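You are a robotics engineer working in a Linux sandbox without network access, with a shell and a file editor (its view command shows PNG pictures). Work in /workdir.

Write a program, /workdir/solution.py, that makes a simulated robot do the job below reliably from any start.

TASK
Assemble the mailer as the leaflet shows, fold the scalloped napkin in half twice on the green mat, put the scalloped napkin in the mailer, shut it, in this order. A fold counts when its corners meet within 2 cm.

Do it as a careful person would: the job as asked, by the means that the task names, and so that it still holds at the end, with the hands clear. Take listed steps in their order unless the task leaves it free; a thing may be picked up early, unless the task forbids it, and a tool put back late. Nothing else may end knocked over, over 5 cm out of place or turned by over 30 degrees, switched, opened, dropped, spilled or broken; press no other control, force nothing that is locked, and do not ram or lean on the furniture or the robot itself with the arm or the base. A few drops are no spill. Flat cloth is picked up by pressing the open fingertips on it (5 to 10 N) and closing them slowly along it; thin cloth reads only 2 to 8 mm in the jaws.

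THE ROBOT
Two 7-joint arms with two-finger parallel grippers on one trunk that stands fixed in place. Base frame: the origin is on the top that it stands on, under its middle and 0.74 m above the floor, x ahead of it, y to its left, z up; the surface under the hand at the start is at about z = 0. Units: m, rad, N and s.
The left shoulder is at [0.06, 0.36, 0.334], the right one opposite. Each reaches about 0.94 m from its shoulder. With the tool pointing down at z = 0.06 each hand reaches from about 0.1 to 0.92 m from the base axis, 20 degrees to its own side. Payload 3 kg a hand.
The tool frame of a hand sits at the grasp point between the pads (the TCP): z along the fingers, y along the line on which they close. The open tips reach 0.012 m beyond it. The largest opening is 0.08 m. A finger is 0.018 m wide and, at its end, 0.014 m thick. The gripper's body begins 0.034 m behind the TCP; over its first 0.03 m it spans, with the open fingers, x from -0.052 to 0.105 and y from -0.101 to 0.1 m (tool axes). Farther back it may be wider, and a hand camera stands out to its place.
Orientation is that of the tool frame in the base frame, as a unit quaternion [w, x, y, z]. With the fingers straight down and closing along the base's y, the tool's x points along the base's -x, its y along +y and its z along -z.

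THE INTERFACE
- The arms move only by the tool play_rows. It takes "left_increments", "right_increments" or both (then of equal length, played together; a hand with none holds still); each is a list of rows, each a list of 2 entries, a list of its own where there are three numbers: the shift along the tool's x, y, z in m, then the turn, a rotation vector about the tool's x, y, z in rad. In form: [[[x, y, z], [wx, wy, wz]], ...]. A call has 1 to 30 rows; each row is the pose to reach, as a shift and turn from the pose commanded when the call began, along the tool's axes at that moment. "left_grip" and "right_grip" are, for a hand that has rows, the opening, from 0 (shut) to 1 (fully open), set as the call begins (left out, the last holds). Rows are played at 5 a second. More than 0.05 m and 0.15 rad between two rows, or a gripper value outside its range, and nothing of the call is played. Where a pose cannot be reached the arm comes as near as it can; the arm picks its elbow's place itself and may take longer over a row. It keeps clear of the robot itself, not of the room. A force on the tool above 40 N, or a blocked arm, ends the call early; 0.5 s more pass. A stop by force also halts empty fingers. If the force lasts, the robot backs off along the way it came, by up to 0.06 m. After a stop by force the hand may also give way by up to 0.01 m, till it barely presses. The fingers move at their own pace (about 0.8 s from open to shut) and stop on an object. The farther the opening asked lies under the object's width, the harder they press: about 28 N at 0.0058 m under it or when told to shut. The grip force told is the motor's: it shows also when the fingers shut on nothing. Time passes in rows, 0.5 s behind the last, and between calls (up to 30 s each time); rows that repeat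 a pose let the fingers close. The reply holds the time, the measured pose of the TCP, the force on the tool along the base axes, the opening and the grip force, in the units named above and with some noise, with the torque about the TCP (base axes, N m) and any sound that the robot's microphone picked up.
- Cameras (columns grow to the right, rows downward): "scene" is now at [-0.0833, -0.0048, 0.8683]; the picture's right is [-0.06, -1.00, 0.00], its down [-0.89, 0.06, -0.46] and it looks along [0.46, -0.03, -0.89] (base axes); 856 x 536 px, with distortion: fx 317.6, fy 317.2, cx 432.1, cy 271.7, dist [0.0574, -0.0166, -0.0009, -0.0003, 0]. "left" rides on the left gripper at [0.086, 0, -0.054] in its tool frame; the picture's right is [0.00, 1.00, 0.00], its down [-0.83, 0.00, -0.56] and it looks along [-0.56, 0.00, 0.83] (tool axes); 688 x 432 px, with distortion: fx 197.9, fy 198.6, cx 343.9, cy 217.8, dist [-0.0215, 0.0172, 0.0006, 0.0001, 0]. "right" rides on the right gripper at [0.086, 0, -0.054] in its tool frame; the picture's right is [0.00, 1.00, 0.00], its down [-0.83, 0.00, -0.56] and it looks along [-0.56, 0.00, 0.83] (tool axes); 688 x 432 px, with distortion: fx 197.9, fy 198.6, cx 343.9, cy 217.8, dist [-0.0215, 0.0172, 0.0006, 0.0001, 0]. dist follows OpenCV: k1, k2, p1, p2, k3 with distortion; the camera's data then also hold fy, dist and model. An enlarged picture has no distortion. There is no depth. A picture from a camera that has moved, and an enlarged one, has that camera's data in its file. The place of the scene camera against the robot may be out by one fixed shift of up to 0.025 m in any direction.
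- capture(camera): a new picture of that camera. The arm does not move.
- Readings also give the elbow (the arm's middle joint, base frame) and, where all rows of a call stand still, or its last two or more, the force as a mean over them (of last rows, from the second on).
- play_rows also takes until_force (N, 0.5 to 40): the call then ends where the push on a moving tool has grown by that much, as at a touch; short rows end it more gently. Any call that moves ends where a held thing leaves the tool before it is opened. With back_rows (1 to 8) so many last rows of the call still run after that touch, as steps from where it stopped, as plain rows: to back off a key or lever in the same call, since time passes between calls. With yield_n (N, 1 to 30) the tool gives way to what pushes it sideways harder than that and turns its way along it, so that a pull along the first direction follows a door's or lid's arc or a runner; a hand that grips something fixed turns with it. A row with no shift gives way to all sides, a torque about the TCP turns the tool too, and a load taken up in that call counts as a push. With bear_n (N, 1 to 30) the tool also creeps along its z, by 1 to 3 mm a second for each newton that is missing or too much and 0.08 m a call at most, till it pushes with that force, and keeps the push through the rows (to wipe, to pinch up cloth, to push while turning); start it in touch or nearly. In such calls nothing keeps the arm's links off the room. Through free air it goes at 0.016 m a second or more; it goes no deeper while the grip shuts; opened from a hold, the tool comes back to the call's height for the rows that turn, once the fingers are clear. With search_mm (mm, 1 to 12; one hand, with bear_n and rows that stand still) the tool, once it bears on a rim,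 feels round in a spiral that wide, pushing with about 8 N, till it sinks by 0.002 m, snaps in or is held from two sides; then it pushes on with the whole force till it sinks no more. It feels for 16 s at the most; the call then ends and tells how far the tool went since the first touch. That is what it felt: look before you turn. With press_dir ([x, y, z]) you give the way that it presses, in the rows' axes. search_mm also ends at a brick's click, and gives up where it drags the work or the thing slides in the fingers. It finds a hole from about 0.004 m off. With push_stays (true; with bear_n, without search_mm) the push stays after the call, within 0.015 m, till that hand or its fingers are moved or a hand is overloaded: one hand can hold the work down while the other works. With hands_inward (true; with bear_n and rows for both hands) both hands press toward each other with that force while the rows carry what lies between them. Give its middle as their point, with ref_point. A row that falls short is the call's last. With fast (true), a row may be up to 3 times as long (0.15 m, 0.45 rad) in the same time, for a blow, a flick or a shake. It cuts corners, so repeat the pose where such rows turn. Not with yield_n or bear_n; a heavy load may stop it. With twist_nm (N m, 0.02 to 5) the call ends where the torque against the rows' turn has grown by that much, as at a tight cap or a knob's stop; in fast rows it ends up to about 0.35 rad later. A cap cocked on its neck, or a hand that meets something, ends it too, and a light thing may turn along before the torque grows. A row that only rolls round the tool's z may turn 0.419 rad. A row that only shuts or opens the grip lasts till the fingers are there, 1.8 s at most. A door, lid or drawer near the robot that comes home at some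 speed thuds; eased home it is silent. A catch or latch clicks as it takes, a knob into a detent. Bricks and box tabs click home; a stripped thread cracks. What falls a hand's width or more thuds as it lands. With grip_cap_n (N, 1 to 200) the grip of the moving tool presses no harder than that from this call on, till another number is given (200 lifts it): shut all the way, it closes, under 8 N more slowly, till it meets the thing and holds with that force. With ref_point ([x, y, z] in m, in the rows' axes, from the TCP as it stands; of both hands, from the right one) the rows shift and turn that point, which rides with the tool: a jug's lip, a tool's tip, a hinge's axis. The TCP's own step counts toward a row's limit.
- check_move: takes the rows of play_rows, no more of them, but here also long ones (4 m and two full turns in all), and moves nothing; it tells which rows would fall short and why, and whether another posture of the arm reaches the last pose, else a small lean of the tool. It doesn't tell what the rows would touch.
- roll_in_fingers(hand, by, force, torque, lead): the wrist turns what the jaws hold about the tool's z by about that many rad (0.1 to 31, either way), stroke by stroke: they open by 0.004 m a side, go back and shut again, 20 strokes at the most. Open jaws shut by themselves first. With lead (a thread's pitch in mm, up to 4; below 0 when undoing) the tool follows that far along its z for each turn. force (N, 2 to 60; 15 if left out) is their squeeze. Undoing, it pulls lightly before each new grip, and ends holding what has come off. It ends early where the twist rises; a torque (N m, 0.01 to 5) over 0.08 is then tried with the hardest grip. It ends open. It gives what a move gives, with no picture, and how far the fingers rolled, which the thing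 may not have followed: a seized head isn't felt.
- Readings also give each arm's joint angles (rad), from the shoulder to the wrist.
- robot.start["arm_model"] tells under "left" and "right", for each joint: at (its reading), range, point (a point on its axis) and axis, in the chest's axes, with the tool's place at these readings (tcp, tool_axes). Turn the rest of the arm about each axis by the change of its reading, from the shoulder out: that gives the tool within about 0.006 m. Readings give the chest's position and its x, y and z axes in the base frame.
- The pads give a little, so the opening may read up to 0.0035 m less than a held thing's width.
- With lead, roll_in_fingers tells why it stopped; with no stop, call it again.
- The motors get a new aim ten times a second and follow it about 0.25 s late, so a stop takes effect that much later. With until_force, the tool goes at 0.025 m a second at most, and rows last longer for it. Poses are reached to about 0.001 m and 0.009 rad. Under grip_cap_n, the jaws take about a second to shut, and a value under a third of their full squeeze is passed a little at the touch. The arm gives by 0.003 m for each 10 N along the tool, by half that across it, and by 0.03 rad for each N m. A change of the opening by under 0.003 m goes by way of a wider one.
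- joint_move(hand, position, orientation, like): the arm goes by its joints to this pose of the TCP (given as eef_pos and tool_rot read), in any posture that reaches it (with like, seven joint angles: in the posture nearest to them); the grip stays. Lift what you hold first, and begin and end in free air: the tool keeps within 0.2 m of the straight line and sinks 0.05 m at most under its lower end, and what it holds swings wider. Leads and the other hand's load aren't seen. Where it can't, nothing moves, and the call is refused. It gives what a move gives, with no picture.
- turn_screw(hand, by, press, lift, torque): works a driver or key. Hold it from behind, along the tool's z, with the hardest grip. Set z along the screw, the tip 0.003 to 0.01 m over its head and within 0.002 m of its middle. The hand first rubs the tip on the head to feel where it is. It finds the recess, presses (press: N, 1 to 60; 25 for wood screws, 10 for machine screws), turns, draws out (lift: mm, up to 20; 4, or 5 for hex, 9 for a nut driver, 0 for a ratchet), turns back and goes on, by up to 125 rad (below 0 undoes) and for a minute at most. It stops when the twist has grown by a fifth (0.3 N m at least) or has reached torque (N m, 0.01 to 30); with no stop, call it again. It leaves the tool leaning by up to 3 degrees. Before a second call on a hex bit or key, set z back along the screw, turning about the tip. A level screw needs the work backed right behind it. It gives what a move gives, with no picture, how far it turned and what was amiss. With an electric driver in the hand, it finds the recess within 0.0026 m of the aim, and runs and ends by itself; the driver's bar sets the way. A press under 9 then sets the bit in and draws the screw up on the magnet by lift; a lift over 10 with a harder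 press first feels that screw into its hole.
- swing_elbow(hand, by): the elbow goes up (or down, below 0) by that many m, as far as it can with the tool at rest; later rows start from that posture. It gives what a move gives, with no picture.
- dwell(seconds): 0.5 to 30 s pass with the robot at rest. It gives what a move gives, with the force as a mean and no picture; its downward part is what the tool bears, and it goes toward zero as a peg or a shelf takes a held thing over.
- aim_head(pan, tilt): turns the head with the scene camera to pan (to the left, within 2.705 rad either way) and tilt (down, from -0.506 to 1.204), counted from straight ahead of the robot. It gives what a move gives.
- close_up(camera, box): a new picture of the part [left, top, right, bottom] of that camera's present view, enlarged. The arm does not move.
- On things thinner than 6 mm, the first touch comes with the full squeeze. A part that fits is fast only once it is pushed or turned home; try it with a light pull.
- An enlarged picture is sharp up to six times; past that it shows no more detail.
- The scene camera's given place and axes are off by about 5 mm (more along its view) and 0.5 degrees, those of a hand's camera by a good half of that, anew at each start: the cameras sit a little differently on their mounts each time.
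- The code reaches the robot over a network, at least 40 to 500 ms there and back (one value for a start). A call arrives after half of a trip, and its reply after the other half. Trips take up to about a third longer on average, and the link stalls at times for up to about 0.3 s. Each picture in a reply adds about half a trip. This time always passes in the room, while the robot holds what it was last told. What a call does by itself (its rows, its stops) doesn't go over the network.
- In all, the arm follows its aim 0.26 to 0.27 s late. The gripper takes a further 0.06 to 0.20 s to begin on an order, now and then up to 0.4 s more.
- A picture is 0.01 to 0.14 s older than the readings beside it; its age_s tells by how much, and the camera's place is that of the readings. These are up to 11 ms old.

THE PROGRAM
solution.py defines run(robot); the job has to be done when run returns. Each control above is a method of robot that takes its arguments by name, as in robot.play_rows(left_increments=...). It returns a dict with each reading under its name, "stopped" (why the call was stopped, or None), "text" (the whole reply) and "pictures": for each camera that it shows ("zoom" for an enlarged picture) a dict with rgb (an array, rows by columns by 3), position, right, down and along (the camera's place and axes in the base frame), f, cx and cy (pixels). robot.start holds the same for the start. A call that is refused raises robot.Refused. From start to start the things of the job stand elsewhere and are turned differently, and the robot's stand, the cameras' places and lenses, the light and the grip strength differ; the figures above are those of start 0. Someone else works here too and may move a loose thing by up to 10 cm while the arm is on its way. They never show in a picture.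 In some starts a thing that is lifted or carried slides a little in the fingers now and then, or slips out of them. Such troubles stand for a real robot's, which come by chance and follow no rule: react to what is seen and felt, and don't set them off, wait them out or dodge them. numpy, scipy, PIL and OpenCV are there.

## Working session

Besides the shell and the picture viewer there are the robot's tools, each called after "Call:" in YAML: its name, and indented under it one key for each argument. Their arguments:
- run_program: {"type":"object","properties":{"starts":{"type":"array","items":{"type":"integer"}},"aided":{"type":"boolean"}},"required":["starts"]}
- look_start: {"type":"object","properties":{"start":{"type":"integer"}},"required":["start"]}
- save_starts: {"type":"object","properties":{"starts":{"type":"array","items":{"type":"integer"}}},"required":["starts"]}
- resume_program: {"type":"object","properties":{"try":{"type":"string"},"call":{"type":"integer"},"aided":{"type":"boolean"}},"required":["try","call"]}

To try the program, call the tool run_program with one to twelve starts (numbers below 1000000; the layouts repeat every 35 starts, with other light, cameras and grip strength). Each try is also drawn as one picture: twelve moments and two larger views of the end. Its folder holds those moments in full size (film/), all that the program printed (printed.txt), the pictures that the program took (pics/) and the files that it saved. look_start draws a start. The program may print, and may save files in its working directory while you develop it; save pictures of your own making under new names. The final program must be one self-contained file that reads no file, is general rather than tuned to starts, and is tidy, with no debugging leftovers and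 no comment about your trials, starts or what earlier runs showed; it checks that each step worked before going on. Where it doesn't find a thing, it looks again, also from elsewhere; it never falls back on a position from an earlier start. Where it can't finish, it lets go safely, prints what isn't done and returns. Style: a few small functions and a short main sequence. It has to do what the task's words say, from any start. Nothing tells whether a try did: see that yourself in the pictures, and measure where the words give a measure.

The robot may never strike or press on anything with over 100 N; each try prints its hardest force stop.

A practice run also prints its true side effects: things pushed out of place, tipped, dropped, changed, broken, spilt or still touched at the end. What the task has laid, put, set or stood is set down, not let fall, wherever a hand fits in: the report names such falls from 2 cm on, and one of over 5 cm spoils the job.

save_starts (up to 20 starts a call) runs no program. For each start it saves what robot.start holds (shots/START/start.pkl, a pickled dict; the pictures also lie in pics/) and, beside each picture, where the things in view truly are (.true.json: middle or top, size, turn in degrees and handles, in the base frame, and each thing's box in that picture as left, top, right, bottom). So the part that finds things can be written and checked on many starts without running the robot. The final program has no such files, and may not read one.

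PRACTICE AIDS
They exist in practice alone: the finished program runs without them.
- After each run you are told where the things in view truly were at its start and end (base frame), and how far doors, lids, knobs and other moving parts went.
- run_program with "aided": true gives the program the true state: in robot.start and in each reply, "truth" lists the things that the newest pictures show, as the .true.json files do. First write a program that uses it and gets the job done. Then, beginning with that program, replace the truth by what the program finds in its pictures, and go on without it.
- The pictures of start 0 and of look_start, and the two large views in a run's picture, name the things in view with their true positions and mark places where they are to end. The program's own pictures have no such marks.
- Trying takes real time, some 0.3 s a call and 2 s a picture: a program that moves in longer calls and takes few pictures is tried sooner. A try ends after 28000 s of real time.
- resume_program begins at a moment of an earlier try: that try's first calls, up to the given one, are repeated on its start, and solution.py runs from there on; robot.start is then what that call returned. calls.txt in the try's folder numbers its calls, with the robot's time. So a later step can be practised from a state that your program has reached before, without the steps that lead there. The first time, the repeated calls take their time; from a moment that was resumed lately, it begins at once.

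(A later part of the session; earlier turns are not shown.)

```bash
cd /workdir; cat src/box.py
```

```text
# ---------------------------------------------------------------- assembling the mailer

SQUARE = 82          # a fold counts as square from this angle on


def sweep(start, end, step=6):
    return np.linspace(start, end, int(abs(end - start) / step) + 2)


def hold_down(rig, hand, touching, newtons=14, opening=0.08):
    travel(rig, hand, shift(z=0.015) @ touching, opening)
    rig.press(hand, touching, newtons)


def hold_side(rig, hand, side, lean=0):
    """Press on a flat side wall; a hand that leans out has its camera outside."""
    touching = tool((0.185, -0.005, CARD), 0 if lean else 180, lean, 0, (HALF, 0, 0))
    hold_down(rig, hand, rig.box @ mirror(touching, side))


def let_up(rig, hand, height=0.06):
    rig.go(hand, shift(z=0.008) @ rig.aim[hand], speed=0.03)
    rig.go(hand, shift(z=height) @ rig.aim[hand])


def take_front_wall(rig, hand='left', side=-1):
    """Grip the front wall upright near its end on `side`, leaning out of the other hand's way."""
    def at(y, z):
        return shift(y=y) @ spin(ACROSS, 5, (0, -WALL_Y, 0)) @ mirror(tool((0.066, -WALL_Y, z), 0, 15, 0), side)
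    if rig.holder == (hand, side):
        return
    early, low = -0.01 * (rig.folds['front'] < 70), 0.032 if rig.packed else 0.018
    travel(rig, hand, rig.box @ at(early, 0.065), grip=0.08 if early else 0.03)
    rig.go(hand, rig.box @ at(early, low), speed=0.08)
    if early:
        rig.go(hand, rig.box @ at(0, low), grip=0.06, speed=0.02)
        rig.go(hand, rig.aim[hand], grip=0.03, rest=1)
    rig.grasp(hand, 'the front wall')
    rig.holder, rig.held, rig.folds['front'] = (hand, side), at(0, low), 85


def hold_front_wall(rig, hand, side, newtons=10):
    take_front_wall(rig, hand, side)
    rig.go(hand, shift(z=-0.0004 * newtons) @ rig.box @ rig.held, speed=0.01)


def let_go(rig):
    if rig.holder:
        hand, rig.holder = rig.holder[0], None
        rig.go(hand, rig.box @ rig.held, speed=0.02)
        rig.folds['front'] = 86 if max(rig.folds['outer', 1], rig.folds['outer', -1]) > 45 else 52
        release(rig, hand, 0.08 if rig.folds['front'] < 70 else 0.03)


def release(rig, hand, opening=0.08, back=0.05):
    rig.set_grip(hand, opening)
    rig.go(hand, rig.aim[hand] @ shift(z=-back), speed=0.1)


def slide_box(rig, path):
    places = [between(a, b, t) for a, b in zip([rig.box] + path, path) for t in np.linspace(0, 1, 7)]
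    rig.go(rig.holder[0], *[place @ rig.held for place in places], speed=0.08, rate=0.5, rest=1)
    rig.box = path[-1]


def edge_grips():
    """Pairs of hand poses in which the flat blank is clamped between the shut fingers, by opposite edges."""
    pairs = [[(x, y, 0), (-x, y, 180)] for x, y in ((.1255, .245), (.177, .105), (.177, -.105), (.1985, 0))]
    pairs += [[(x, .13, 90), (x, -.13, 270)] for x in (.137, -.137)]
    return [{hand: tool((x, y, 0.0009), out + 90 - 90 * sign, point=(-sign * HALF, 0, 0))
             for hand, (x, y, out), sign in zip(HANDS, pair[::order], signs)}
            for pair in pairs for order in (1, -1) for signs in ((1, 1), (1, -1), (-1, 1), (-1, -1))]


def carry_blank(rig, grip, path):
    outward = (grip['left'] - grip['right'])[:3, 3]
    outward /= np.linalg.norm(outward)

    def hands(places, out, z=0.):
        return {hand: [place @ shift(*side * out * outward + z * UP) @ grip[hand] for place in places]
                for hand, side in zip(HANDS, (1, -1))}
    for hand, (pose,) in hands([rig.box], 0.01, 0.02).items():
        travel(rig, hand, pose, grip=0)
    rig.move(hands([rig.box], 0.01), speed=0.03)
    for out in np.arange(0, -0.0035, -0.0006):
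        rig.move(hands([rig.box], out), speed=0.015, rest=2)
        if (rig.force('left') - rig.force('right')) @ rig.box[:3, :3] @ outward > 5:
            break
    rig.move(hands(path, out), speed=0.06, rate=0.25, rest=1)
    rig.box = path[-1]
    rig.move(hands([rig.box], 0.008), speed=0.02)
    rig.move(hands([rig.box], 0.008, 0.05))


def edge_pose(first, second, lean=0., overlap=0.):
    """Open fingers at a flap's edge (frame: y into the flap); each is given as (advance, height)."""
    (y1, z1), (y2, z2) = first, second
    span = 0.08 + THICK
    return (shift(0, (y1 + y2) / 2, (z1 + z2) / 2 + 0.07 * abs(z1 - z2))
            @ spin(UP, np.degrees((y1 - y2) / span))
            @ spin((0, -1, 0), np.degrees((z1 - z2) / span))
            @ tool((0, 0, 0), -90, lean, -90, (-HALF, 0, -overlap)))


def walk_edge_up(rig, hand, edge, load=0.0035, high=0.015):
    """Get the edge of a flat flap onto the faces of the fingers; returns the edge frame as felt.

    One finger lifts the edge by friction, the other stays on the table and takes it over.
    """
    start = shift(z=-0.0002) @ edge @ edge_pose((-0.004, 0), (-0.008, 0))
    travel(rig, hand, shift(z=0.02) @ start, grip=0.08)
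    rig.go(hand, start, speed=0.025, rest=1)
    inward = edge[:3, 1]
    rig.go(hand, start, rest=8, bear_n=4, press_dir=(start[:3, :3].T @ inward).tolist())
    edge = edge @ shift(y=(rig.aim[hand] - start)[:3, 3] @ inward - 0.004)
    for steps in ([((load - 0.0005, 0), (-0.004, 0))],
                  [((load, high), (-0.004, 0))],
                  [((load, high), (0, 0)), ((load, high), (load, 0)), ((load - 0.002, high), (load + 0.0007, 0)),
                   ((-0.002, high), (load + 0.0007, 0))],
                  [((-0.002, 0), (load + 0.0007, 0)), ((load, 0), (load, 0))]):
        rig.go(hand, *[edge @ edge_pose(*step) for step in steps], speed=0.01, rate=0.2, rest=2)
    rig.go(hand, *[edge @ edge_pose((load, high), (load, high), lean, (high - 2 * HALF * sin(lean)) / cos(lean))
                   for lean in (8, 16, 24, 32)], rest=2)
    return edge


def raise_front_wall(rig, facing=180):
    hold_down(rig, 'right', rig.box @ tool((0, 0.04, CARD + 0.0533 * sin(5.5)), facing, 5.5, 90), 18)
    edge = walk_edge_up(rig, 'left', rig.box @ flat(0, -WALL_Y - WALL, 0))
    arc = [(WALL * (1 - cos(t)) + 0.0035, 0.012 + WALL * sin(t)) for t in (10, 18, 26, 35, 50, 70, 90)]
    rig.go('left', *[edge @ edge_pose(p, p, 35, 0.007) for p in arc], speed=0.02, rate=0.3, rest=2)
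    rig.go('left', shift(*-0.045 * edge[:3, 1]) @ rig.aim['left'], speed=0.04)
    rig.folds['front'] = 48
    let_up(rig, 'right')


def lid_arc(box, start, end):
    """Poses of a hand behind the lid that take it from one slope to another."""
    poses = []
    for slope in sweep(start, end):
        r = LID_REACH - np.interp(slope, (15, 30, 60, 112, 135, 155), (0.004, 0.01, 0.02, 0.03, 0.11, 0.14))
        lean = np.interp(slope, (15, 45, 100, 130, 155), (5, 12, 20, 20, 15))
        poses.append(box @ tool((0, WALL_Y + r * cos(slope), r * sin(slope)), 90, lean, 90, (-HALF, 0, 0)))
    return poses


def raise_back_wall(rig, x=0.07, lean=12, angle=58):
    """Break the back crease by swinging the base up round it."""
    def swung(start, end):
        return [rig.box @ shift(0, 2 * WALL_Y - 0.171 * cos(t) - 0.002 * (1 - sin(t)), 0.171 * sin(t)) @ rig.held
                for t in sweep(start, end)]
    take_front_wall(rig)
    hold_down(rig, 'right', rig.box @ tool((x, 0.11, CARD), 90, lean, 90, (HALF, 0, 0)), 15, 0)
    rig.go('left', *swung(0, angle), speed=0.08, rest=1)
    rig.call('dwell', seconds=3)
    rig.go('left', *swung(angle, 34), speed=0.1)
    rig.go('right', shift(z=0.008) @ rig.aim['right'], speed=0.03)
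    rig.go('right', rig.box @ shift(0.03, 0.03, 0.12) @ np.linalg.inv(rig.box) @ rig.aim['right'])
    rig.go('left', *swung(34, 0), speed=0.1, rest=1, folding={'back': 26})


def crease_back_wall(rig, hand, side, lean, angle=145):
    hold_side(rig, other(hand), side, lean)
    start = rig.folds['back'] - 11
    travel(rig, hand, lid_arc(rig.box, start, start)[0], grip=0.05)
    rig.go(hand, *lid_arc(rig.box, start, angle), speed=0.12, rest=1, folding={'back': angle})
    rig.call('dwell', seconds=4)
    rig.go(hand, *lid_arc(rig.box, angle, 65), speed=0.12, rest=1, folding={'back': 78})
    let_up(rig, other(hand))


def fold_ear(rig, hand, side, end):
    """Fold an ear of the front (`end` -1) or back (1) wall far enough that it stays square."""
    name = 'back ear' if end > 0 else 'front ear'
    wall = panel_poses(np.eye(4), rig.folds)[name.split()[0]]

    def pusher(t, clear=0.):
        ear = wall @ spin((0, -1, 0), t, (0.095, 0, CARD / 2))
        normal = -ear[:3, 2]
        if end > 0:
            pose, along = tool((0, 0, 0), np.interp(t, (10, 110, 150), (0, -75, -95)), 12, -65), 0.068
        else:
            pose, along = tool((0, 0, 0), 0, 10, 40), 0.05
        corners = [pose[:3, :3] @ (x, y * (THICK + 0.25 * z), -z) for x in (-HALF, HALF) for y in (-1, 1)
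                   for z in (0, 0.018)]
        stand_off = CARD / 2 + clear - min(corner @ normal for corner in corners)
        at = apply(ear, (0.095 + np.interp(t, (0, 140), (along, 0.043)), end * (WALL_Y + 0.018), CARD / 2))
        return rig.box @ mirror(shift(*at + stand_off * normal) @ pose, side)
    first, last = rig.folds[name, side], 161 if end > 0 else 157
    start = pusher(first - 3, 0.008)
    travel(rig, hand, shift(*0.025 * side * (end > 0) * rig.box[:3, 0]) @ start, grip=0)
    rig.go(hand, start, *[pusher(t) for t in sweep(first, last, 10)], speed=0.06, rest=1)
    rig.call('dwell', seconds=3)
    rig.go(hand, *[pusher(t) for t in sweep(last, 80, 10)], speed=0.08)
    rig.go(hand, shift(*0.02 * side * (end > 0) * rig.box[:3, 0] + 0.05 * UP) @ rig.aim[hand])
    rig.folds[name, side] = 90


def fold_ears(rig, hand, side):
    hold_front_wall(rig, other(hand), -side)
    for end, name in ((-1, 'front ear'), (1, 'back ear')):
        if rig.folds[name, side] < SQUARE:
            fold_ear(rig, hand, side, end)


def close_side(rig, hand, side):
    """Stand a side wall up, roll its inner wall over the ears and pinch the tabs home."""
    def pusher(x, z, lean, across):
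        """The point of the finger ends that lies `across` from the hand's middle, inward, is at (x, z)."""
        return rig.box @ mirror(tool((x, -0.046, z), -90, lean, 0, (0, across, 0)), side)

    def on_arc(t, opening=0.):
        r = np.interp(t, (7, 40), (0.087, 0.083))
        return pusher(0.098 + r * cos(t), CARD / 2 + r * sin(t), 20, opening / 2 + THICK)

    def on_inner_wall(bend, along):
        x = 0.098 - 0.0067 * sin(bend / 2) - along * sin(bend) + CARD / 2 * cos(bend)
        z = 0.0498 + 0.0067 * cos(bend / 2) + along * cos(bend) + CARD / 2 * sin(bend)
        return pusher(x, z, 20, wide / 2 + THICK)
    holder, wide = other(hand), 0.05
    hold_front_wall(rig, holder, -side)
    held, pressing = rig.box @ rig.held, rig.aim[holder]
    far = 0.098 if rig.folds['outer', -side] > 45 else 0.2
    roll = spin(rig.box[:3, 1], -side * np.degrees(0.048 / (0.2 + far)), apply(rig.box, (-side * far, 0, 0)))
    travel(rig, hand, shift(*0.035 * side * rig.box[:3, 0] + 0.004 * UP) @ on_arc(7), grip=0)
    rig.go(holder, held, roll @ held, speed=0.04, rate=0.15, rest=1)
    rig.go(hand, on_arc(7), speed=0.04, rest=1)
    rig.go(holder, held, pressing, speed=0.02, rate=0.1, rest=1)
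    rig.go(hand, *[on_arc(t) for t in sweep(7, 52)], speed=0.04, rest=1)
    rig.go(hand, *[on_arc(t, wide) for t in sweep(66, 88)], grip=wide, speed=0.04, rest=1)
    rig.go(hand, *[on_inner_wall(t, 0.026 + t / 7000) for t in sweep(10, 70, 10)], speed=0.03, rest=1)
    rig.go(hand, pusher(0.119, 0.038, 20, -wide / 2), speed=0.02)
    rig.go(hand, pusher(0.102, 0.036, 10, -0.018), pusher(0.083, 0.033, 0, 0), grip=0.036, speed=0.02)
    for z in (0.033, 0.018, 0.013, 0.02, 0.016):
        rig.go(hand, pusher(0.088, z, 0, 0), pusher(0.0935, z, 0, 0), speed=0.025)
        rig.set_grip(hand, 0, rest=3)
        home = rig.width(hand) < 0.0115 and click_home(rig, hand)
        rig.go(hand, pusher(0.0935, z, 0, 0), grip=0.027, grip_cap_n=200, rest=2, speed=0.025)
        if home:
            break
    rig.go(hand, pusher(0.0935, 0.075, 0, 0), speed=0.1)
    if home:
        rig.clicked.add(side)
    rig.folds.update({(name, side): 90 for name in ('outer', 'top', 'inner', 'front ear', 'back ear')})
    rig.folds['back'] = 86


def click_home(rig, hand):
    """With a side wall pinched lightly, draw its inner layer down till the tabs are heard."""
    rig.go(hand, rig.aim[hand], grip=0, grip_cap_n=12, rest=2)
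    for _ in range(3):
        if rig.heard('click') or rig.force(hand)[2] > 28:
            break
        rig.go(hand, shift(z=-0.004) @ rig.aim[hand], speed=0.01, rest=1)
    return rig.heard('click')


# ---------------------------------------------------------------- the lid
# Lid frame: origin on its hinge, z along it, y out of its top; its tilt is 0 upright and 90 shut.

LID = 0.1697


def lid_frame(tilt):
    return shift(0, 0.089, 0.0495) @ spin(ACROSS, tilt)


def lid_tilt(rig):
    return rig.folds['back'] + rig.folds['lid'] - 90


def fold_wing(rig, hand, side, lean=45, facing=0, angle=105):
    def gripping(t, back=0.):
        pose = spin(UP, -t, (0.087, 0, 0)) @ tool((0.104, 0, 0.132), facing, lean, 0) @ shift(z=-back)
        return rig.box @ lid_frame(lid_tilt(rig)) @ mirror(pose, side)
    hold_front_wall(rig, other(hand), -side)
    travel(rig, hand, gripping(0, 0.045), grip=0.05)
    rig.go(hand, gripping(0), speed=0.08)
    rig.grasp(hand, 'a flap of the lid')
    rig.go(hand, *[gripping(t) for t in sweep(0, angle, 8)], rest=1, folding={('wing', side): angle})
    rig.call('dwell', seconds=3)
    rig.go(hand, *[gripping(t) for t in sweep(angle, 60, 8)], folding={('wing', side): 60})
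    release(rig, hand, 0.03, 0.045)


def fold_tuck(rig, hand, side, lean=0, facing=0, angle=100):
    def gripping(t, back=0.):
        pose = spin(ACROSS, t, (0, 0, LID)) @ tool((0.03, 0, LID + 0.011), facing, lean, 0) @ shift(z=-back)
        return rig.box @ lid_frame(lid_tilt(rig)) @ mirror(pose, side)
    hold_front_wall(rig, other(hand), -side)
    travel(rig, hand, gripping(0, 0.045), grip=0.06)
    rig.go(hand, gripping(0), speed=0.08)
    rig.grasp(hand, 'a flap of the lid')
    rig.go(hand, *[gripping(t) for t in sweep(0, angle, 8)], rest=1, folding={'tuck': angle})
    rig.call('dwell', seconds=3)
    rig.go(hand, *[gripping(t) for t in sweep(angle, 58, 8)], folding={'tuck': 58})
    release(rig, hand, 0.03, 0.045)


def lower_lid(rig, pitch=55, lean=45, end=78, stay=63):
    """Clamp the wings in with both hands and bring the lid down till the side walls hold them."""
    def clamps(tilt, out=0., sink=0.):
        pose = (shift(0.085 + out, -0.002, 0.135 - sink) @ spin(UP, -6) @ spin(ACROSS, -pitch)
                @ tool((0, 0, 0), 0, lean, 0, (-HALF, 0, 0)))
        return {hand: rig.box @ lid_frame(tilt) @ mirror(pose, side) for hand, side in zip(HANDS, (-1, 1))}

    def both(stages, **options):
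        rig.move({hand: [stage[hand] for stage in stages] for hand in HANDS}, **options)
    start = lid_tilt(rig)
    for hand in HANDS:
        travel(rig, hand, clamps(start, 0.04)[hand], grip=0)
    both([clamps(start, 0.02), clamps(start)], speed=0.02, rest=1, folding={('wing', 1): 90, ('wing', -1): 90})
    both([clamps(t, 0, np.interp(t, (start, start + 5, 45), (0, 0.002, 0.001))) for t in sweep(start, end, 4)],
         speed=0.05, rest=1, folding={'lid': end + 4})
    rig.call('dwell', seconds=5)
    both([clamps(t) for t in sweep(end, stay, 4)], speed=0.05, rest=1, folding={'lid': stay})
    both([clamps(stay, 0.015)], speed=0.02)
    both([clamps(stay, 0.04), clamps(20, 0.04)], speed=0.12)


def tuck_in(rig, hand, side, stop_lean=30, stop_nod=18, lean=21):
    """With the other hand as a stop behind the mailer, curl the tuck in behind the front wall and press the lid shut."""
    def curling(tilt, out=0.):
        pose = tool((0.012, -0.166 - out, -0.018), 180, 32, -90, (0, -0.02, 0), lean)
        return rig.box @ lid_frame(tilt) @ mirror(spin(ACROSS, -90) @ pose, side)

    def on_lid(z):
        return rig.box @ mirror(tool((0.005, -0.07, z), 180, 0, 0, (HALF, 0.0266, 0), lean), side)
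    stop = rig.box @ mirror(tool((0.02, 0.092, 0.029), 90, stop_lean, 0, (-HALF, 0, 0), stop_nod), side)
    travel(rig, other(hand), shift(*0.012 * rig.box[:3, 1]) @ stop, grip=0.04)
    rig.go(other(hand), stop, speed=0.03)
    travel(rig, hand, curling(50, 0.022), grip=0.04)
    rig.go(hand, *[curling(t, 0.022) for t in sweep(50, 68)], speed=0.05, rest=1, folding={'lid': 72})
    rig.go(hand, curling(68), speed=0.03, rest=1, folding={'tuck': 102})
    rig.go(hand, *[curling(t) for t in sweep(68, 80, 3)], speed=0.02, rest=1, folding={'lid': 84})
    rig.go(hand, curling(80, 0.015), on_lid(0.11), speed=0.05)
    rig.go(hand, on_lid(0.06), speed=0.04)
    rig.press(hand, on_lid(0.0511), 8)
    rig.call('dwell', seconds=4)
    let_up(rig, hand)
    rig.go(other(hand), shift(*0.015 * rig.box[:3, 1]) @ stop, speed=0.05)
    rig.folds.update(lid=90, tuck=90)
```

```bash
cd /workdir; cat src/napkin.py src/main.py dev/aid.py dev/c1.py dev/t.py
```

```text
# ---------------------------------------------------------------- the napkin

CLOTH = 0.004         # height of its top on the mat
QUARTER = 0.1225      # side of the napkin when folded twice


def pinch(rig, hand, spot, opening, firm=True):
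    """Press the open fingers on the cloth at `spot` and close them along it."""
    for attempt in range(5):
        rig.go(hand, shift(z=0.004) @ spot, shift(z=0.0005) @ spot, speed=0.05, grip=opening, rest=1)
        try:
            if firm and attempt < 2:
                for grip in ({}, {hand: 0.001}):
                    rig.play({hand: [rig.aim[hand]] * 4}, grip, {'bear_n': 6}, again=0)
                rig.go(hand, shift(z=0.003) @ spot, rest=1)
            else:
                rig.play({hand: [shift(z=z / 1000) @ spot for z in (-2, -2, -2, 3, 8)]}, {hand: 0.001}, {}, again=0)
        except Failed:
            pass
        rig.go(hand, shift(z=0.008) @ spot, rest=1)
        if 0.0013 < rig.width(hand) < 0.0045:
            return
    raise Failed('the napkin could not be pinched')


def lay(rig, spots, way, length, opening=0.014):
    """Let hanging cloth down along `way` from where the hands end, at `spots`, and leave it."""
    rig.move({hand: [shift(*(length + 0.01) * (1 - sin(t)) * way + ((length - 0.003) * cos(t) + 0.003) * UP) @ spot
                     for t in range(0, 91, 15)] for hand, spot in spots.items()}, speed=0.06, rest=1)
    rig.move({hand: [shift(*0.003 * UP - opening / 2 * way) @ rig.aim[hand]] for hand in spots},
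             grip=dict.fromkeys(spots, opening), rest=3)
    rig.move({hand: [shift(z=0.05) @ rig.aim[hand]] for hand in spots}, speed=0.06)


def fold_by_ridge(rig, napkin, opening=0.028, length=0.105):
    """Lift the open napkin by its middle line, so that the halves hang together, and lay it down."""
    spots = {hand: napkin @ tool((0, 0.085 * side, CLOTH), 90 * side, nod=15, point=(HALF, 0, 0))
             for hand, side in (('right', -1), ('left', 1))}
    for hand, spot in spots.items():
        travel(rig, hand, shift(z=0.02) @ spot, opening)
    for hand, spot in spots.items():
        pinch(rig, hand, spot, opening, hand == 'right')
    far = napkin[:3, 0]
    rig.move({hand: [shift(*out * far + z * UP) @ spot
                     for out, z in ((0, 0.03), (0.3 * length, 0.8 * length), (length + 0.01, length + 0.03))]
              for hand, spot in spots.items()}, speed=0.1, rest=4)
    lay(rig, spots, far, length)


def fold_over(rig, start, end, inset=0.055, opening=0.044, short=0.04):
    """Take the left end of the halved napkin over, so that its corners at `start` meet those at `end`."""
    span = np.linalg.norm(end - start)
    frame = flat(*start[:2], heading(end - start)) @ shift(y=-inset)

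    def hand(along, z, lean=0):
        return frame @ tool((along, 0, z + THICK * sin(lean)), 270, lean, 0)
    travel(rig, 'right', hand(0.009, 0.024), opening)
    pinch(rig, 'right', hand(0.009, CLOTH), opening)
    rig.go('right', *[hand(0.009 + t * (span - short - 0.009), CLOTH * (1 + t) + z, lean) for t, z, lean in (
        (0, .009, 0), (.06, .027, 0), (.25, .052, 4), (.5, .06, 12), (.75, .045, 20), (.92, .018, 20), (1, 0, 20))],
        speed=0.08, rest=1)
    rig.go('right', hand(span - short + 0.01, 0.013), grip=0.04, rest=2)
    rig.go('right', *[hand(span - short + by, z) for by, z in ((.055, .013), *[(.06, .0055)] * 3, (.06, .013))],
           speed=0.04)
    rig.go('right', shift(z=0.03) @ rig.aim['right'], speed=0.06)


def pick_napkin(rig, quarter, opening=0.044):
    """Lift the folded napkin by its second fold; `quarter` has its origin at the loose corners."""
    spot = quarter @ tool((-0.055, 0.11, CLOTH), 180)
    travel(rig, 'right', shift(z=0.02) @ spot, opening)
    pinch(rig, 'right', spot, opening)
    rig.go('right', shift(*0.15 * UP - 0.1 * quarter[:3, 1]) @ spot, speed=0.1, rest=2)


def lay_in_box(rig, side, nod=8, length=0.095):
    spot = rig.box @ tool((-0.052 * side, -0.008, 0.012), 270, nod=nod)
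    way = side * rig.box[:3, 0]
    travel(rig, 'right', shift(*(length + 0.01) * way + 0.19 * UP) @ spot)
    lay(rig, {'right': spot}, way, length - 0.006)
    rig.go('right', shift(*0.06 * UP - 0.04 * rig.box[:3, 1]) @ rig.aim['right'])


# ---------------------------------------------------------------- the job

ATTEMPTS = 3


def approach(rig, step):
    """Bring the first hand of `step` over its place and look; tells whether the mailer is still where it was."""
    trial = Rehearsal(rig)
    step(trial)
    if trial.holder and trial.holder == rig.holder:
        return True
    if rig.holder:
        let_go(rig)
    hand, balls = swept(rig, step)
    stand_clear(rig, other(hand), balls)
    before, first = rig.box, trial.moments[0][1]
    travel(rig, hand, before @ shift(z=max(0., 0.14 - first[2, 3])) @ first)
    look(rig)
    return np.dot(gap(before, rig.box), (1, 0.15)) < 0.025


def move_box(rig, grip, path):
    def sliding(rig):
        take_front_wall(rig, *grip)
        slide_box(rig, [rig.box @ place for place in relative])
    relative = [np.linalg.inv(rig.box) @ place for place in path]
    if approach(rig, sliding):
        stand_clear(rig, other(grip[0]), np.concatenate([swept(rig, sliding)[1]] + [
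            as_balls(card_points(between(a, b, t), rig.folds, 0.06))
            for a, b in zip([rig.box] + path, path) for t in (0.33, 0.67, 1)]))
        take_front_wall(rig, *grip)
        slide_box(rig, path)
        look(rig)


def make_room(rig, ways, yaws):
    """Slide the mailer to where one of the `ways` of doing a step has room, and return that way."""
    for _ in range(3):
        way, grip, path = best_place(rig, ways, yaws)
        if not grip or rig.folds['lid'] >= 45:
            break
        move_box(rig, grip, path)
    return way


def place_blank(rig, ways, yaws):
    """The same for the flat blank, which takes both hands."""
    places = np.array([flat(x, rig.mat[1] - y, yaw) for x in np.arange(0.3, 0.5, 0.03)
                       for y in np.arange(0.32, 0.48, 0.03) for yaw in yaws])
    spare = np.max([step_gap(rig, way, places) for way in ways], 0)
    places, enough = places[spare >= min(spare.max() - 0.01, 0.035)], min(spare.max() - 0.02, 0.022)
    for _ in range(5):
        here = [step_gap(rig, way, rig.box[None])[0] for way in ways]
        if max(here) > enough:
            break
        order = np.argsort([np.dot(gap(rig.box, place), (1, 0.2)) for place in places])
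        grip, path = best_carry(rig, places[order[[0, len(order) // 4, len(order) // 2]]])
        if approach(rig, lambda rig: carry_blank(rig, grip, [rig.box])):
            carry_blank(rig, grip, path)
            look(rig)
    return ways[np.argmax(here)]


def achieve(rig, what, done, step, yaws, *variants):
    """Do `step` until `done` is seen to hold."""
    ways = [lambda rig, variant=variant: step(rig, *variant) for variant in variants]
    tries = 0
    while not done(rig.folds):
        tries += 1
        if tries > ATTEMPTS:
            raise Failed(what)
        try:
            place = make_room if rig.folds['front'] > 30 else place_blank
            way = place(rig, ways, range(yaws[0], yaws[1] + 1, 10))
            if approach(rig, way):
                way(rig)
            else:
                tries -= 0.7
        except Failed as trouble:
            print('%s: %s' % (what, trouble))
            back_off(rig)
        look(rig)


def back_off(rig):
    """Open the hands where they are and lift them."""
    rig.holder = None
    rig.move({hand: [shift(z=0.003) @ rig.aim[hand]] for hand in HANDS}, grip=dict.fromkeys(HANDS, 0.04), rest=4)
    rig.move({hand: [shift(z=max(0., 0.14 - rig.aim[hand][2, 3])) @ rig.aim[hand]] for hand in HANDS}, speed=0.08)


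def assemble(rig):
    achieve(rig, 'raise the front wall', lambda f: f['front'] > 35, raise_front_wall, (150, 220), (180,), (0,))
    achieve(rig, 'raise the back wall', lambda f: f['back'] > 16, raise_back_wall, (180, 240), ())
    achieve(rig, 'stand the back wall up', lambda f: f['back'] > 66, crease_back_wall, (150, 230),
            *[('right', side, lean) for side in (1, -1) for lean in (1, 18)])
    for hand, side, yaws in (('right', 1, (220, 290)), ('left', -1, (270, 320))):
        achieve(rig, 'fold the ears in', lambda f: min(f['front ear', side], f['back ear', side]) >= SQUARE,
                fold_ears, yaws, (hand, side))
    for hand, side in (('left', -1), ('right', 1)):
        achieve(rig, 'close the side walls', lambda f: side in rig.clicked and f['outer', side] > 75,
                close_side, (240, 310), (hand, side))
    for side, yaws in ((1, (270, 310)), (-1, (120, 170))):
        achieve(rig, 'fold the wings', lambda f: f['wing', side] > 45, fold_wing, yaws,
                ('right', side, 45), ('right', side, 38))
    achieve(rig, 'fold the tuck', lambda f: f['tuck'] > 45, fold_tuck, (120, 300),
            *[('right', side, 15, 180) for side in (1, -1)])


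def shut_lid(rig, pitch, lean):
    if rig.folds['lid'] < 45:
        lower_lid(rig, pitch, lean)
        look(rig)
    if rig.folds['lid'] >= 45:
        tuck_in(rig, 'left', 1)


def rest(rig):
    """Both hands away from the mat and the mailer."""
    things = np.concatenate([as_balls(card_points(rig.box, rig.folds)),
                             [(*rig.mat + (x, y), z, 0.12) for x in (-.1, 0, .1) for y in (-.1, 0, .1) for z in (0, .2)]])
    for hand in HANDS:
        stand_clear(rig, hand, things)


def fold_and_pack(rig):
    rig.keep_off = 0.11
    way = make_room(rig, [lambda rig, side=side: lay_in_box(rig, side) for side in (1, -1)], range(140, 301, 10))
    rig.keep_off = 0.
    let_go(rig)
    rest(rig)
    look(rig)
    fold_by_ridge(rig, see_open_napkin(rig))
    rest(rig)
    fold_over(rig, *see_halved_napkin(rig))
    rest(rig)
    pick_napkin(rig, see_folded_napkin(rig))
    way(rig)
    rig.packed = True
    look(rig)


def shut(rig):
    achieve(rig, 'shut the lid', lambda f: f['lid'] > 84, shut_lid, (260, 290), (62, 45), (55, 45), (55, 35))
    rest(rig)


# ---------------------------------------------------------------- dev aids
import pickle,sys
np.set_printoptions(precision=3,suppress=True,linewidth=200)
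MOCK=None
NAME={'front':'front wall','back':'back wall','lid':'lid','tuck':'tuck flap'}
for _s,_n in((1,'right'),(-1,'left')):
    for _k,_v in(('front ear','front ear'),('back ear','back ear'),('outer','outer wall'),('top','wall top'),('inner','inner wall'),('wing','lid wing')): NAME[_k,_s]=_n+' '+_v
def short(k): return k[0].upper() if isinstance(k,str) else 'rl'[k[1]<0]+k[0][0]
def log(*a): open('log.txt','a').write(' '.join(map(str,a))+'\n')
def caller():
    f=sys._getframe(2)
    while f.f_code.co_name in('play','move','go','set_grip','press','call','grasp','swing_to','travel'): f=f.f_back
    return '%s:%d'%(f.f_code.co_name,f.f_lineno-f.f_code.co_firstlineno)
class Dev(Rig):
    spare=None
    def __init__(s,robot):
        s.T={}; s.n=0; s.looks=0; s.shown={}; s.stops=[]; s.note(robot.start); Rig.__init__(s,robot); s.cams=dict(robot.start.get('pictures') or {})
        s.arms={h:Arm(robot.start if 'arm_model' in robot.start else START0,h) for h in HANDS}
    def note(s,r):
        for t in r.get('truth') or []: s.T[t['name']]=dict(t,n=s.n)
    def call(s,name,**k):
        s.n+=1; r=Rig.call(s,name,**k); s.note(r); s.cams.update(r.get('pictures') or {})
        if MOCK: return r
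        extra=[l for l in r.get('text','').split('\n') if l and not l.startswith(('clock','left_','right_','chest','head','stops so far','picture','left joints','right joints'))]
        if r.get('stopped'): s.stops.append('#%d %s'%(s.n,caller()))
        if name not in('capture','close_up'):
            log('#%d %.0fs'%(s.n,s.now['clock']),caller(),s.changes(),*['%s%s w%.1f'%(h[0].upper(),str(np.round(s.force(h)).astype(int).tolist()).replace(' ',''),1000*s.width(h)) for h in HANDS if np.linalg.norm(s.force(h))>1.5 or h+'_grip' in k],' | '.join(extra)[:90])
        return r
    def changes(s):
        m=s.T.get('mailer'); out=''
        if m:
            cur={'M':(*np.round(np.array(m['centre'])*1000).astype(int).tolist(),int(m['yaw'])%360,m.get('tilt'))}
            cur.update({short(k):int(round(s.T['mailer '+v]['now'])) for k,v in NAME.items() if 'mailer '+v in s.T})
            for k,v in cur.items():
                if (s.shown.get(k)!=v if k=='M' else abs(s.shown.get(k,0)-v)>1): out+=' %s=%s'%(k,str(v).replace(' ','')); s.shown[k]=v
        return out
    def snap(s,c='scene'): return s.call('capture',camera=c)['pictures'][c]
    def zoom(s,points,c='scene'):
        cam=s.cams.get(c) or s.snap(c)
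        P=np.array(points)-cam['position']; z=P@cam['along']; x,y=P@cam['right']/z,P@cam['down']/z; g=1+.05*(x*x+y*y); u=np.c_[cam['cx']+cam['f']*x*g,cam['cy']+cam['f']*y*g]
        H,W=cam['rgb'].shape[:2]
        return s.call('close_up',camera=c,box=[int(x) for x in np.clip(np.r_[u.min(0)-22,u.max(0)+22],0,(W,H,W,H))])['pictures']['zoom']
    def true_state(s,since=-1):
        folds={k:s.T['mailer '+v]['now'] for k,v in NAME.items() if s.T.get('mailer '+v,{'n':-2})['n']>=since}
        m=s.T['mailer']; box=flat(*m['centre'][:2],m['yaw']); P=panel_poses(np.eye(4),{**s.folds,**folds}); A=[(0,0)]; B=[m['centre'][:2]]
        for k in folds:
            t=s.T['mailer '+NAME[k]]; par,cr,way,_=PANELS[k]
            if t['n']>=m['n'] and (par=='base' or k in(('top',1),('top',-1),('inner',1),('inner',-1),'lid','tuck') and abs(t['pivot'][2]-.002)<.0011): A.append(cr); B.append(t['pivot'][:2])
        A,B=np.array(A,float),np.array(B); a,b=A-A.mean(0),B-B.mean(0)
        if len(A)>2:
            yaw=m['yaw']+np.clip(wrap(np.degrees(np.arctan2((a[:,0]*b[:,1]-a[:,1]*b[:,0]).sum(),(a*b).sum()))-m['yaw']),-.5,.5); box=flat(*m['centre'][:2],yaw)
        return box,folds
    def setup(s):
        if 'green mat' not in s.T or 'mailer leaflet' not in s.T or 'mailer' not in s.T: s.snap()
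        s.mat=vec(*s.T['green mat']['top'][:2]); l=s.T.get('mailer leaflet',{'centre':[s.mat[0]+.265,s.mat[1]-.02]})['centre']; s.leaflet=(l[0]-.097,l[1]-.215)
        s.box,f=s.true_state(); s.folds.update(f)
        if MOCK:
            def extra(m,w,h,b):
                P=as_balls(card_points(s.box,s.folds,.06))
                if len(P) and not w.startswith(('slide_box','crease_back','raise_back')): m.log(w,h[0]+' card',apart(b[:13],P)+.01)
            MOCK.extra=extra
def aided_look(rig):
    if isinstance(rig,Rehearsal): return
    if MOCK: MOCK.t+=1.8; return
    n=rig.n+1; pics={'scene':rig.zoom(card_points(rig.box,rig.folds))}; pics.update({h:rig.snap(h) for h in HANDS})
    box,folds=rig.true_state(n)
    for p in pics.values(): p['rgb']=cv2.imencode('.jpg',p['rgb'],[1,96])[1]
    rig.looks+=1
    pickle.dump(dict(pics=pics,where=sys._getframe(1).f_code.co_name,step=getattr(rig,'step',''),n=n,now={k:v for k,v in rig.now.items() if k not in('pictures','truth')},guess=(rig.box,dict(rig.folds)),truth=(box,folds),T=rig.T,holder=rig.holder,mat=rig.mat,
        arm={k:rig.robot.start.get(k,START0[k]) for k in START0}),open('look%03d.pkl'%rig.looks,'wb'))
    far,turn=gap(rig.box,box); log('   look %d moved %.0fmm %.1fdeg'%(rig.looks,far*1000,np.degrees(turn)),rig.changes())
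    rig.box=box; rig.folds.update(folds)
    if rig.holder:
        held=np.linalg.inv(box)@rig.aim[rig.holder[0]]; rig.held=shift(z=rig.held[2,3]-held[2,3])@held
look=aided_look
def corners(rig,tag):
    if MOCK: return np.array([(*rig.mat+p,0) for p in {'open':((-.13,.12),(-.13,-.12),(.12,-.12),(.12,.12)),'half':((.09,.12),(.09,-.12),(.09,-.12),(.09,.12))}.get(tag,[(.09,-.13)]*4)])
    pic=rig.zoom([(*rig.mat+(x,y),0) for x in(-.14,.14) for y in(-.14,.14)]); t=rig.T['scalloped napkin']; C=np.array(t['own_corners'])
    pic['rgb']=cv2.imencode('.jpg',pic['rgb'],[1,96])[1]; pickle.dump(dict(pic=pic,T=rig.T),open('nap_%s_%d.pkl'%(tag,rig.n),'wb'))
    if tag!='open': print('#%d'%rig.n,tag,str(np.round((C-[*rig.mat,0])*1000).astype(int).tolist()).replace(' ',''),'span %.0f'%(1000*np.linalg.norm(C[:,None]-C,axis=2).max()))
    return C
def see_open_napkin(rig):
    C=corners(rig,'open'); return flat(*rig.T['scalloped napkin']['centre'][:2],heading(C[2]+C[3]-C[0]-C[1]))
def see_halved_napkin(rig):
    C=corners(rig,'half'); return C[[0,3]].mean(0),C[[1,2]].mean(0)
def see_folded_napkin(rig):
    C=corners(rig,'quarter'); return flat(*C[[1,2]].mean(0)[:2],0)
_travel=travel
def travel(rig,hand,goal,grip=None):
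    rig.spare=1; _travel(rig,hand,goal,grip)
    if not isinstance(rig,Rehearsal) and rig.spare<0.012: (print if MOCK else log)('     route spare %s %.3f'%(hand,rig.spare),sys._getframe(1).f_code.co_name,goal[:3,3])
_best_place=best_place
def best_place(rig,ways,yaws):
    way,grip,path=_best_place(rig,ways,yaws); (print if MOCK else log)('==',rig.step,way.__defaults__[0],np.array(rig.spare),grip,[(*np.round(t[:2,3]-[0,rig.mat[1]],2).tolist(),round(heading(t[:,0])%360)) for t in path]); return way,grip,path
_achieve=achieve
def achieve(rig,what,done,step,yaws,*variants):
    rig.step=step.__name__; tries=[]
    def counted(r,*a):
        if not isinstance(r,Rehearsal): tries.append(r.n); log('-- %s%s at call %d'%(rig.step,a,r.n))
        return step(r,*a)
    try: _achieve(rig,what,done,counted,yaws,*variants)
    finally:
        if not MOCK: print(rig.step[:12]+str(tries).replace(' ',''),end=' ')
    rig.step='pack'
def guarded(f):
    def g(robot):
        r=Dev(robot); r.step=''
        try: f(r)
        except Failed as e: print('\nFAILED',e)
        print('stops',*r.stops)
    return g
START0={'arm_model': {'left': {'at': [0.21607, -0.05044, 0.10263, 2.11569, 0.00576, 1.076, 0.31625], 'range': [[-2.86234, 2.86234], [-1.72788, 1.72788], [-2.86234, 2.86234], [0.10472, 3.03687], [-2.86234, 2.86234], [-0.57596, 3.12414], [-3.64774, 2.07694]], 'point': [[0.06, 0.36, 0.0], [0.06, 0.36, 0.0], [0.0445, 0.3634, 0.3156], [0.1227, 0.3376, 0.3198], [0.481, 0.22, 0.2101], [0.481, 0.22, 0.2101], [0.5647, 0.1927, 0.1031]], 'axis': [[0.0, 0.0, -1.0], [0.2143, 0.9768, 0.0], [0.0492, -0.0108, -0.9987], [0.3132, 0.9497, 0.0052], [-0.8366, 0.2733, 0.4748], [0.3106, 0.9506, 0.0001], [-0.0001, -0.0001, 1.0]], 'slides': [False, False, False, False, False, False, False], 'tcp': [0.5647, 0.1927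, 0.0031], 'tool_axes': [[-1.0, -0.0004, -0.0001], [-0.0004, 1.0, 0.0001], [0.0001, 0.0001, -1.0]]}, 'right': {'at': [0.08412, -0.47927, 0.14434, 2.53457, 0.07522, 1.08333, 0.17663], 'range': [[-2.86234, 2.86234], [-1.72788, 1.72788], [-2.86234, 2.86234], [0.10472, 3.03687], [-2.86234, 2.86234], [-0.57596, 3.12414], [-3.64774, 2.07694]], 'point': [[0.06, -0.36, 0.0], [0.06, -0.36, 0.0], [-0.0852, -0.3722, 0.2804], [-0.014, -0.3543, 0.3181], [0.3568, -0.2817, 0.2109], [0.3568, -0.2817, 0.2109], [0.4434, -0.2662, 0.1039]], 'axis': [[0.0, 0.0, 1.0], [-0.084, 0.9965, 0.0], [-0.4594, -0.0387, 0.8874], [-0.2103, 0.9754, -0.0663], [0.8697, 0.1556, -0.4685], [-0.1761, 0.9844, 0.0], [-0.0001, 0.0, -1.0]], 'slides': [False, False, False, False, False, False, False], 'tcp': [0.4434, -0.2662, 0.0039], 'tool_axes': [[-1.0, -0.0004, 0.0001], [-0.0004, 1.0, 0.0], [-0.0001, 0.0, -1.0]]}}, 'chest position': [0.0, -0.0001, 0.334]}

def survey(rig):
    rig.go('left',shift(-.04,0,.05)@rig.aim['left'])
    look(rig)
    target=apply(rig.box,(0,.03,0))
    for hand,sides in(('right',((260,240,280),(110,130,90))),('left',((200,180,220),(50,70,30)))):
        stand_clear(rig,other(hand),np.array([(*target[:2],z,.2) for z in(.1,.3,.5)]))
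        for facings in sides:
            go_to_view(rig,hand,target,facings); look(rig)
@guarded
def run(r):
    r.setup(); survey(r); assemble(r); print(); fold_and_pack(r); corners(r,'packed'); shut(r); look(r); print(r.changes())
"""t.py start... : run solution.py on the mock"""
import sys,io,contextlib; sys.path[:0]=['/workdir','/workdir/dev']
import solution,mock
for st in sys.argv[1:]:
    r=mock.Mock(int(st)); solution.MOCK=r
    o=io.StringIO()
    try:
        with contextlib.redirect_stdout(o): solution.run(r)
    finally: print(*[l for l in o.getvalue().split('\n') if l and l[0]!='#'],sep='\n')
    print(st,r.mat[:2],'%.0fs %d calls'%(r.t,r.calls),*['%s %s %s;'%p for p in r.problems()])
```

```bash
cd /workdir; cat dev/mock.py; cat dev/mk.sh; dev/mk.sh dev/c1.py; time python3 dev/t.py 12
```

```text
"""Offline robot: follows rows by IK, reports reach and clearances. No contact physics."""
import pickle,json,sys,numpy as np
from scipy.spatial.transform import Rotation as Ro
def rot(a,t):
    K=np.array([[0,-a[2],a[1]],[a[2],0,-a[0]],[-a[1],a[0],0]]); return np.eye(3)+np.sin(t)*K+(1-np.cos(t))*K@K
class Arm:
    pull=0.003
    def __init__(s,m,chest):
        s.at=np.array(m['at']); s.rng=np.array(m['range']); s.pt=np.array(m['point'])+chest; s.ax=np.array(m['axis']); s.ax/=np.linalg.norm(s.ax,axis=1)[:,None]
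        s.T0=np.eye(4); s.T0[:3,3]=np.array(m['tcp'])+chest; s.T0[:3,:3]=Ro.from_matrix(np.array(m['tool_axes']).T).as_matrix(); s.q=s.at.copy(); s.inw=-np.sign(s.pt[0][1])*np.sign(s.fk(np.array([0,0,0,1.5,0,1.5,0.]))[2][5][1])
    def fk(s,q):
        R=np.eye(3); t=np.zeros(3); P=[]; A=[]
        for i in range(7):
            P.append(R@s.pt[i]+t); A.append(R@s.ax[i]); r=rot(s.ax[i],q[i]-s.at[i]); t=t+R@(s.pt[i]-r@s.pt[i]); R=R@r
        T=np.eye(4); T[:3,:3]=R@s.T0[:3,:3]; T[:3,3]=R@s.T0[:3,3]+t
        return T,np.array(P),np.array(A)
    def ik(s,G,n=12):
        q=s.q.copy(); lo,hi=s.rng[:,0]+.02,s.rng[:,1]-.02
        for i in range(n):
            T,P,A=s.fk(q); e=np.r_[G[:3,3]-T[:3,3],0.3*Ro.from_matrix(G[:3,:3]@T[:3,:3].T).as_rotvec()]
            if i>1 and np.linalg.norm(e)<2e-4: break
            J=np.vstack([np.cross(A,T[:3,3]-P).T,0.3*A.T])
            m=np.minimum(q-lo,hi-q); W=np.clip(m/0.3,0.02,1)
            Ji=(J*W).T@np.linalg.inv((J*W)@J.T+1e-4*np.eye(6))
            g=(np.maximum(0,0.5-(q-lo))-np.maximum(0,0.5-(hi-q)))*0.3; g[2]-=s.pull*q[2]
            q=np.clip(q+np.clip(Ji@e+(np.eye(7)-Ji@J)@g*(i<3),-.3,.3),lo,hi)
        s.q=q; T,P,A=s.fk(q)
        return np.linalg.norm(G[:3,3]-T[:3,3])+0.2*Ro.from_matrix(G[:3,:3]@T[:3,:3].T).magnitude()
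    def balls(s):
        T,P,A=s.fk(s.q); z=T[:3,2]; p=T[:3,3]; B=[]
        def seg(a,b,r,n): B.extend([[*(a+(b-a)*t),r] for t in np.linspace(0,1,n)])
        seg(P[0]-[0,0,.22],P[0],.085,4); seg(P[1],P[2],.075,4); seg(P[3]-.055*A[3],P[3]+.055*A[3],.065,2); o=.075*s.inw*A[5]; seg(P[5]+o+.15*(P[3]-P[5])/.39,P[5]+o,.05,3); seg(P[3],P[4],.065,6); seg(P[5]-.03*A[5],P[5]+.03*A[5],.06,2); seg(p-.25*z,p-.12*z,.052,4)
        n=len(B)
        for y in(-.075,-.04,0,.04,.075):
            for x in(-.025,.01): B.append([*(T@[x,y,-.061,1])[:3],.027])
        B.append([*(T@[.085,0,-.068,1])[:3],.022])
        return np.array(B),n
NAMES=['base']*4+['upper']*4+['elbow']*2+['bulge']*3+['fore']*6+['j6']*2+['wrist']*4+['body']*10+['cam']
class Mock:
    class Refused(Exception): pass
    def __init__(s,start,mat=None):
        st=pickle.load(open(f'/workdir/shots/{start}/start.pkl','rb'))
        s.T={t['name']:t for t in json.load(open(f'/workdir/shots/{start}/pics/000_scene.true.json'))['things']}
        s.mat=np.array(s.T['green mat']['top']); s.leaf=np.array(s.T['mailer leaflet']['centre'])
        s.arm={h:Arm(st['arm_model'][h],np.array([0,0,.334])) for h in('left','right')}
        s.cmd={h:a.T0.copy() for h,a in s.arm.items()}; s.w={h:.08 for h in s.arm}; s.t=0; s.worst={}; s.pair={}; s.calls=0
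        s.start=dict(st,**s.reply()); s.start['pictures']=st['pictures']; s.start['truth']=list(s.T.values()); s.extra=None
    def reply(s):
        r={'clock':s.t,'stopped':None,'text':'heard: click','pictures':{}}
        for h,T in s.cmd.items():
            q=Ro.from_matrix(T[:3,:3]).as_quat()
            r.update({h+'_eef_pos':T[:3,3].tolist(),h+'_tool_rot':[q[3],*q[:3]],h+'_ft_force':[0,0,0],h+'_torque':[0,0,0],h+'_gripper_width':s.w[h],h+'_joint angles':s.arm[h].q.tolist()})
        return r
    def where(s):
        f=sys._getframe(2)
        while f.f_code.co_name in('play','move','go','set_grip','press','call','play_rows','free','swing_to'): f=f.f_back
        return '%s:%d'%(f.f_code.co_name,f.f_lineno-f.f_code.co_firstlineno)
    def log(s,w,kind,v):
        if v<s.worst.get((w,kind),9): s.worst[w,kind]=v
    def play_rows(s,**k):
        w=s.where(); base={h:s.cmd[h].copy() for h in s.arm}; n=max(len(k.get(h+'_increments',[])) for h in s.arm); s.calls+=1
        assert 1<=n<=30
        for i in range(n):
            for h in s.arm:
                rows=k.get(h+'_increments')
                if not rows: continue
                assert len(rows)==n
                D=np.eye(4); D[:3,3]=rows[i][0]; D[:3,:3]=Ro.from_rotvec(rows[i][1]).as_matrix(); G=base[h]@D
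                d=np.linalg.inv(s.cmd[h])@G; assert np.linalg.norm(d[:3,3])<=.0501 and Ro.from_matrix(d[:3,:3]).magnitude()<=.1501,(w,d)
                s.cmd[h]=G; a=s.arm[h]; s.log(w,h[0]+' reach',-a.ik(G))
                m=np.minimum(a.q-a.rng[:,0],a.rng[:,1]-a.q); s.log(w,h[0]+' joint%d'%(m.argmin()+1),m.min())
            s.check(w,[h for h in s.arm if k.get(h+'_increments')])
        for h in s.arm:
            if h+'_grip' in k: s.w[h]=max(k[h+'_grip']*.08,.002)
        s.t+=n*.2+.9; return s.reply()
    def check(s,w,hands):
        B={h:a.balls() for h,a in s.arm.items()}
        for h,(b,nb) in B.items():
            if h not in hands: continue
            c=b[8:]
            s.log(w,h[0]+' backwall',(s.mat[0]+.38-c[:,0]-c[:,3]).min()); s.log(w,h[0]+' rightwall',(b[:,1]-b[:,3]-s.mat[1]+.83).min()); s.log(w,h[0]+' table',(c[:,2]-c[:,3]).min()+.02)
            dx=np.maximum(0,(s.leaf[0]-.097+.4*c[:,2]-c[:,0])*.93); dy=np.maximum(0,abs(c[:,1]-s.leaf[1])-.215); dz=np.maximum(0,c[:,2]-.265)
            s.log(w,h[0]+' leaflet',(np.sqrt(dx*dx+dy*dy+dz*dz)-c[:,3]).min())
            s.log(w,h[0]+' pole',(np.hypot(c[:,0]+.05,c[:,1])-c[:,3]-.03).min())
            c=b[19:]; o=b[:5]; s.log(w,h[0]+' self',(np.linalg.norm(c[:,None,:3]-o[None,:,:3],axis=2)-c[:,None,3]-o[None,:,3]).min())
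            if s.extra is not None: s.extra(s,w,h,b[8:])
        a,b=B['left'][0],B['right'][0]; D=np.linalg.norm(a[:,None,:3]-b[None,:,:3],axis=2)-a[:,None,3]-b[None,:,3]; i,j=np.unravel_index(D.argmin(),D.shape)
        if D.min()<s.worst.get((w,'arms'),9): s.pair[w]=NAMES[i]+'/'+NAMES[j]
        s.log(w,'arms',D.min())
    def joint_move(s,hand,position,orientation,like):
        a=s.arm[hand]; q0=a.q.copy(); w=s.where(); s.calls+=1
        for t in np.linspace(0,1,15): a.q=q0+t*(np.array(like)-q0); s.check(w,[hand])
        T=np.eye(4); T[:3,3]=position; T[:3,:3]=Ro.from_quat(np.roll(orientation,-1)).as_matrix(); s.cmd[hand]=T; a.ik(T); s.t+=1+abs(a.q-q0).max()/.7; return s.reply()
    def dwell(s,seconds): s.t+=seconds+.4; return s.reply()
    def aim_head(s,**k): return s.reply()
    def capture(s,camera): s.t+=.6; return dict(s.reply(),pictures={camera:s.start['pictures'][camera]})
    def close_up(s,camera,box): s.t+=.6; return dict(s.reply(),pictures={'zoom':s.start['pictures'][camera]})
    def problems(s):
        lim=lambda k:-.002 if 'reach' in k else .05 if 'joint' in k else .02
        return [(w,k+(' '+s.pair[w] if k=='arms' else ''),round(v,3)) for (w,k),v in s.worst.items() if v<lim(k)]
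#!/bin/bash
# usage: mk.sh file...  -> solution.py = sources + aid + files
cd /workdir; cat src/core.py src/card.py src/plan.py src/box.py src/napkin.py $(ls src/see.py 2>/dev/null) src/main.py dev/aid.py "$@" > solution.py
== raise_back_wall () [-0.076  0.04 ] ('left', -1) [(0.49, -0.44, 180)]
== raise_back_wall () [0.041] None []
== crease_back_wall ('right', 1, 18) [-0.079  0.04 ] ('right', 1) [(0.49, -0.32, 180)]
     route spare left -0.068 stand_clear [0.38  0.46  0.312]
== crease_back_wall ('right', 1, 18) [0.041] None []
== fold_ears ('right', 1) [-0.019  0.04 ] ('right', 1) [(0.52, -0.44, 250)]
== fold_ears ('right', 1) [0.037] None []
== fold_ears ('left', -1) [-0.041  0.04 ] ('left', -1) [(0.49, -0.53, 270)]
== fold_ears ('left', -1) [0.042] None []
== close_side ('left', -1) [0.018 0.028] ('right', 1) [(0.46, -0.5, 260)]
== close_side ('left', -1) [0.028] None []
== close_side ('right', 1) [-0.046  0.035] ('right', 1) [(0.46, -0.41, 260)]
== close_side ('right', 1) [0.035] None []
== fold_wing ('right', 1, 38) [-0.019  0.04 ] ('left', -1) [(0.49, -0.41, 270)]
== fold_wing ('right', 1, 38) [0.053] None []
== fold_wing ('right', -1, 45) [-0.054  0.04 ] ('left', -1) [(0.43, -0.41, 140)]
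== fold_wing ('right', -1, 45) [0.04] None []
== fold_tuck ('right', -1, 15, 180) [0.062] None []
== pack -1 [-0.022  0.04 ] ('left', 1) [(0.4, -0.41, 160)]
== pack -1 [0.043] None []
== shut_lid (62, 45) [-0.444  0.004] ('left', -1) [(0.4, -0.29, 280)]
== shut_lid (62, 45) [0.004] None []
     route spare right 0.004 lower_lid [ 0.52  -0.231  0.186]
 M=(408,-252,2,174,0)
stops
12 [0.37 0.18] 855s 348 calls travel:12 r backwall 0.004; travel:12 arms body/bulge 0.015; travel:13 r backwall 0.004; travel:13 arms body/bulge 0.015; travel:12 l backwall -0.092; travel:13 l leaflet 0.011; travel:10 l reach -0.141; travel:10 l backwall -0.005; travel:10 l leaflet -0.013; travel:5 l leaflet 0.011; raise_back_wall:7 l reach -0.01; raise_back_wall:9 l reach -0.082; raise_back_wall:9 l joint4 0.02; raise_back_wall:12 l reach -0.154; raise_back_wall:12 l joint4 0.02; raise_back_wall:12 l table -0.009; raise_back_wall:12 l leaflet 0.013; let_go:3 l reach -0.102; let_go:3 l joint4 0.02; let_go:3 l table -0.002; let_go:3 l leaflet 0.013; release:1 l reach -0.102; release:1 l joint4 0.02; release:1 l table -0.002; release:1 l leaflet 0.013; release:2 l reach -0.147; release:2 l joint4 0.02; release:2 l backwall 0.017; release:2 l table -0.004; release:2 l leaflet -0.009; travel:10 l joint4 0.02; fold_ear:20 arms wrist/bulge 0.016; fold_ear:22 arms wrist/bulge 0.016; close_side:27 arms bulge/j6 0.013; close_side:29 arms bulge/j6 0.017; fold_wing:8 r joint7 0.022; fold_wing:10 r joint7 0.034; lay:2 r pole -0.023; lay:4 r pole -0.021; lay:6 r pole -0.018; lay_in_box:5 r pole 0.008; both:1 l leaflet 0.004; both:1 r backwall 0.005; both:1 l joint5 0.036; tuck_in:12 arms body/bulge 0.015;
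real	1m4.487s
user	1m3.012s
sys	0m0.959s
```

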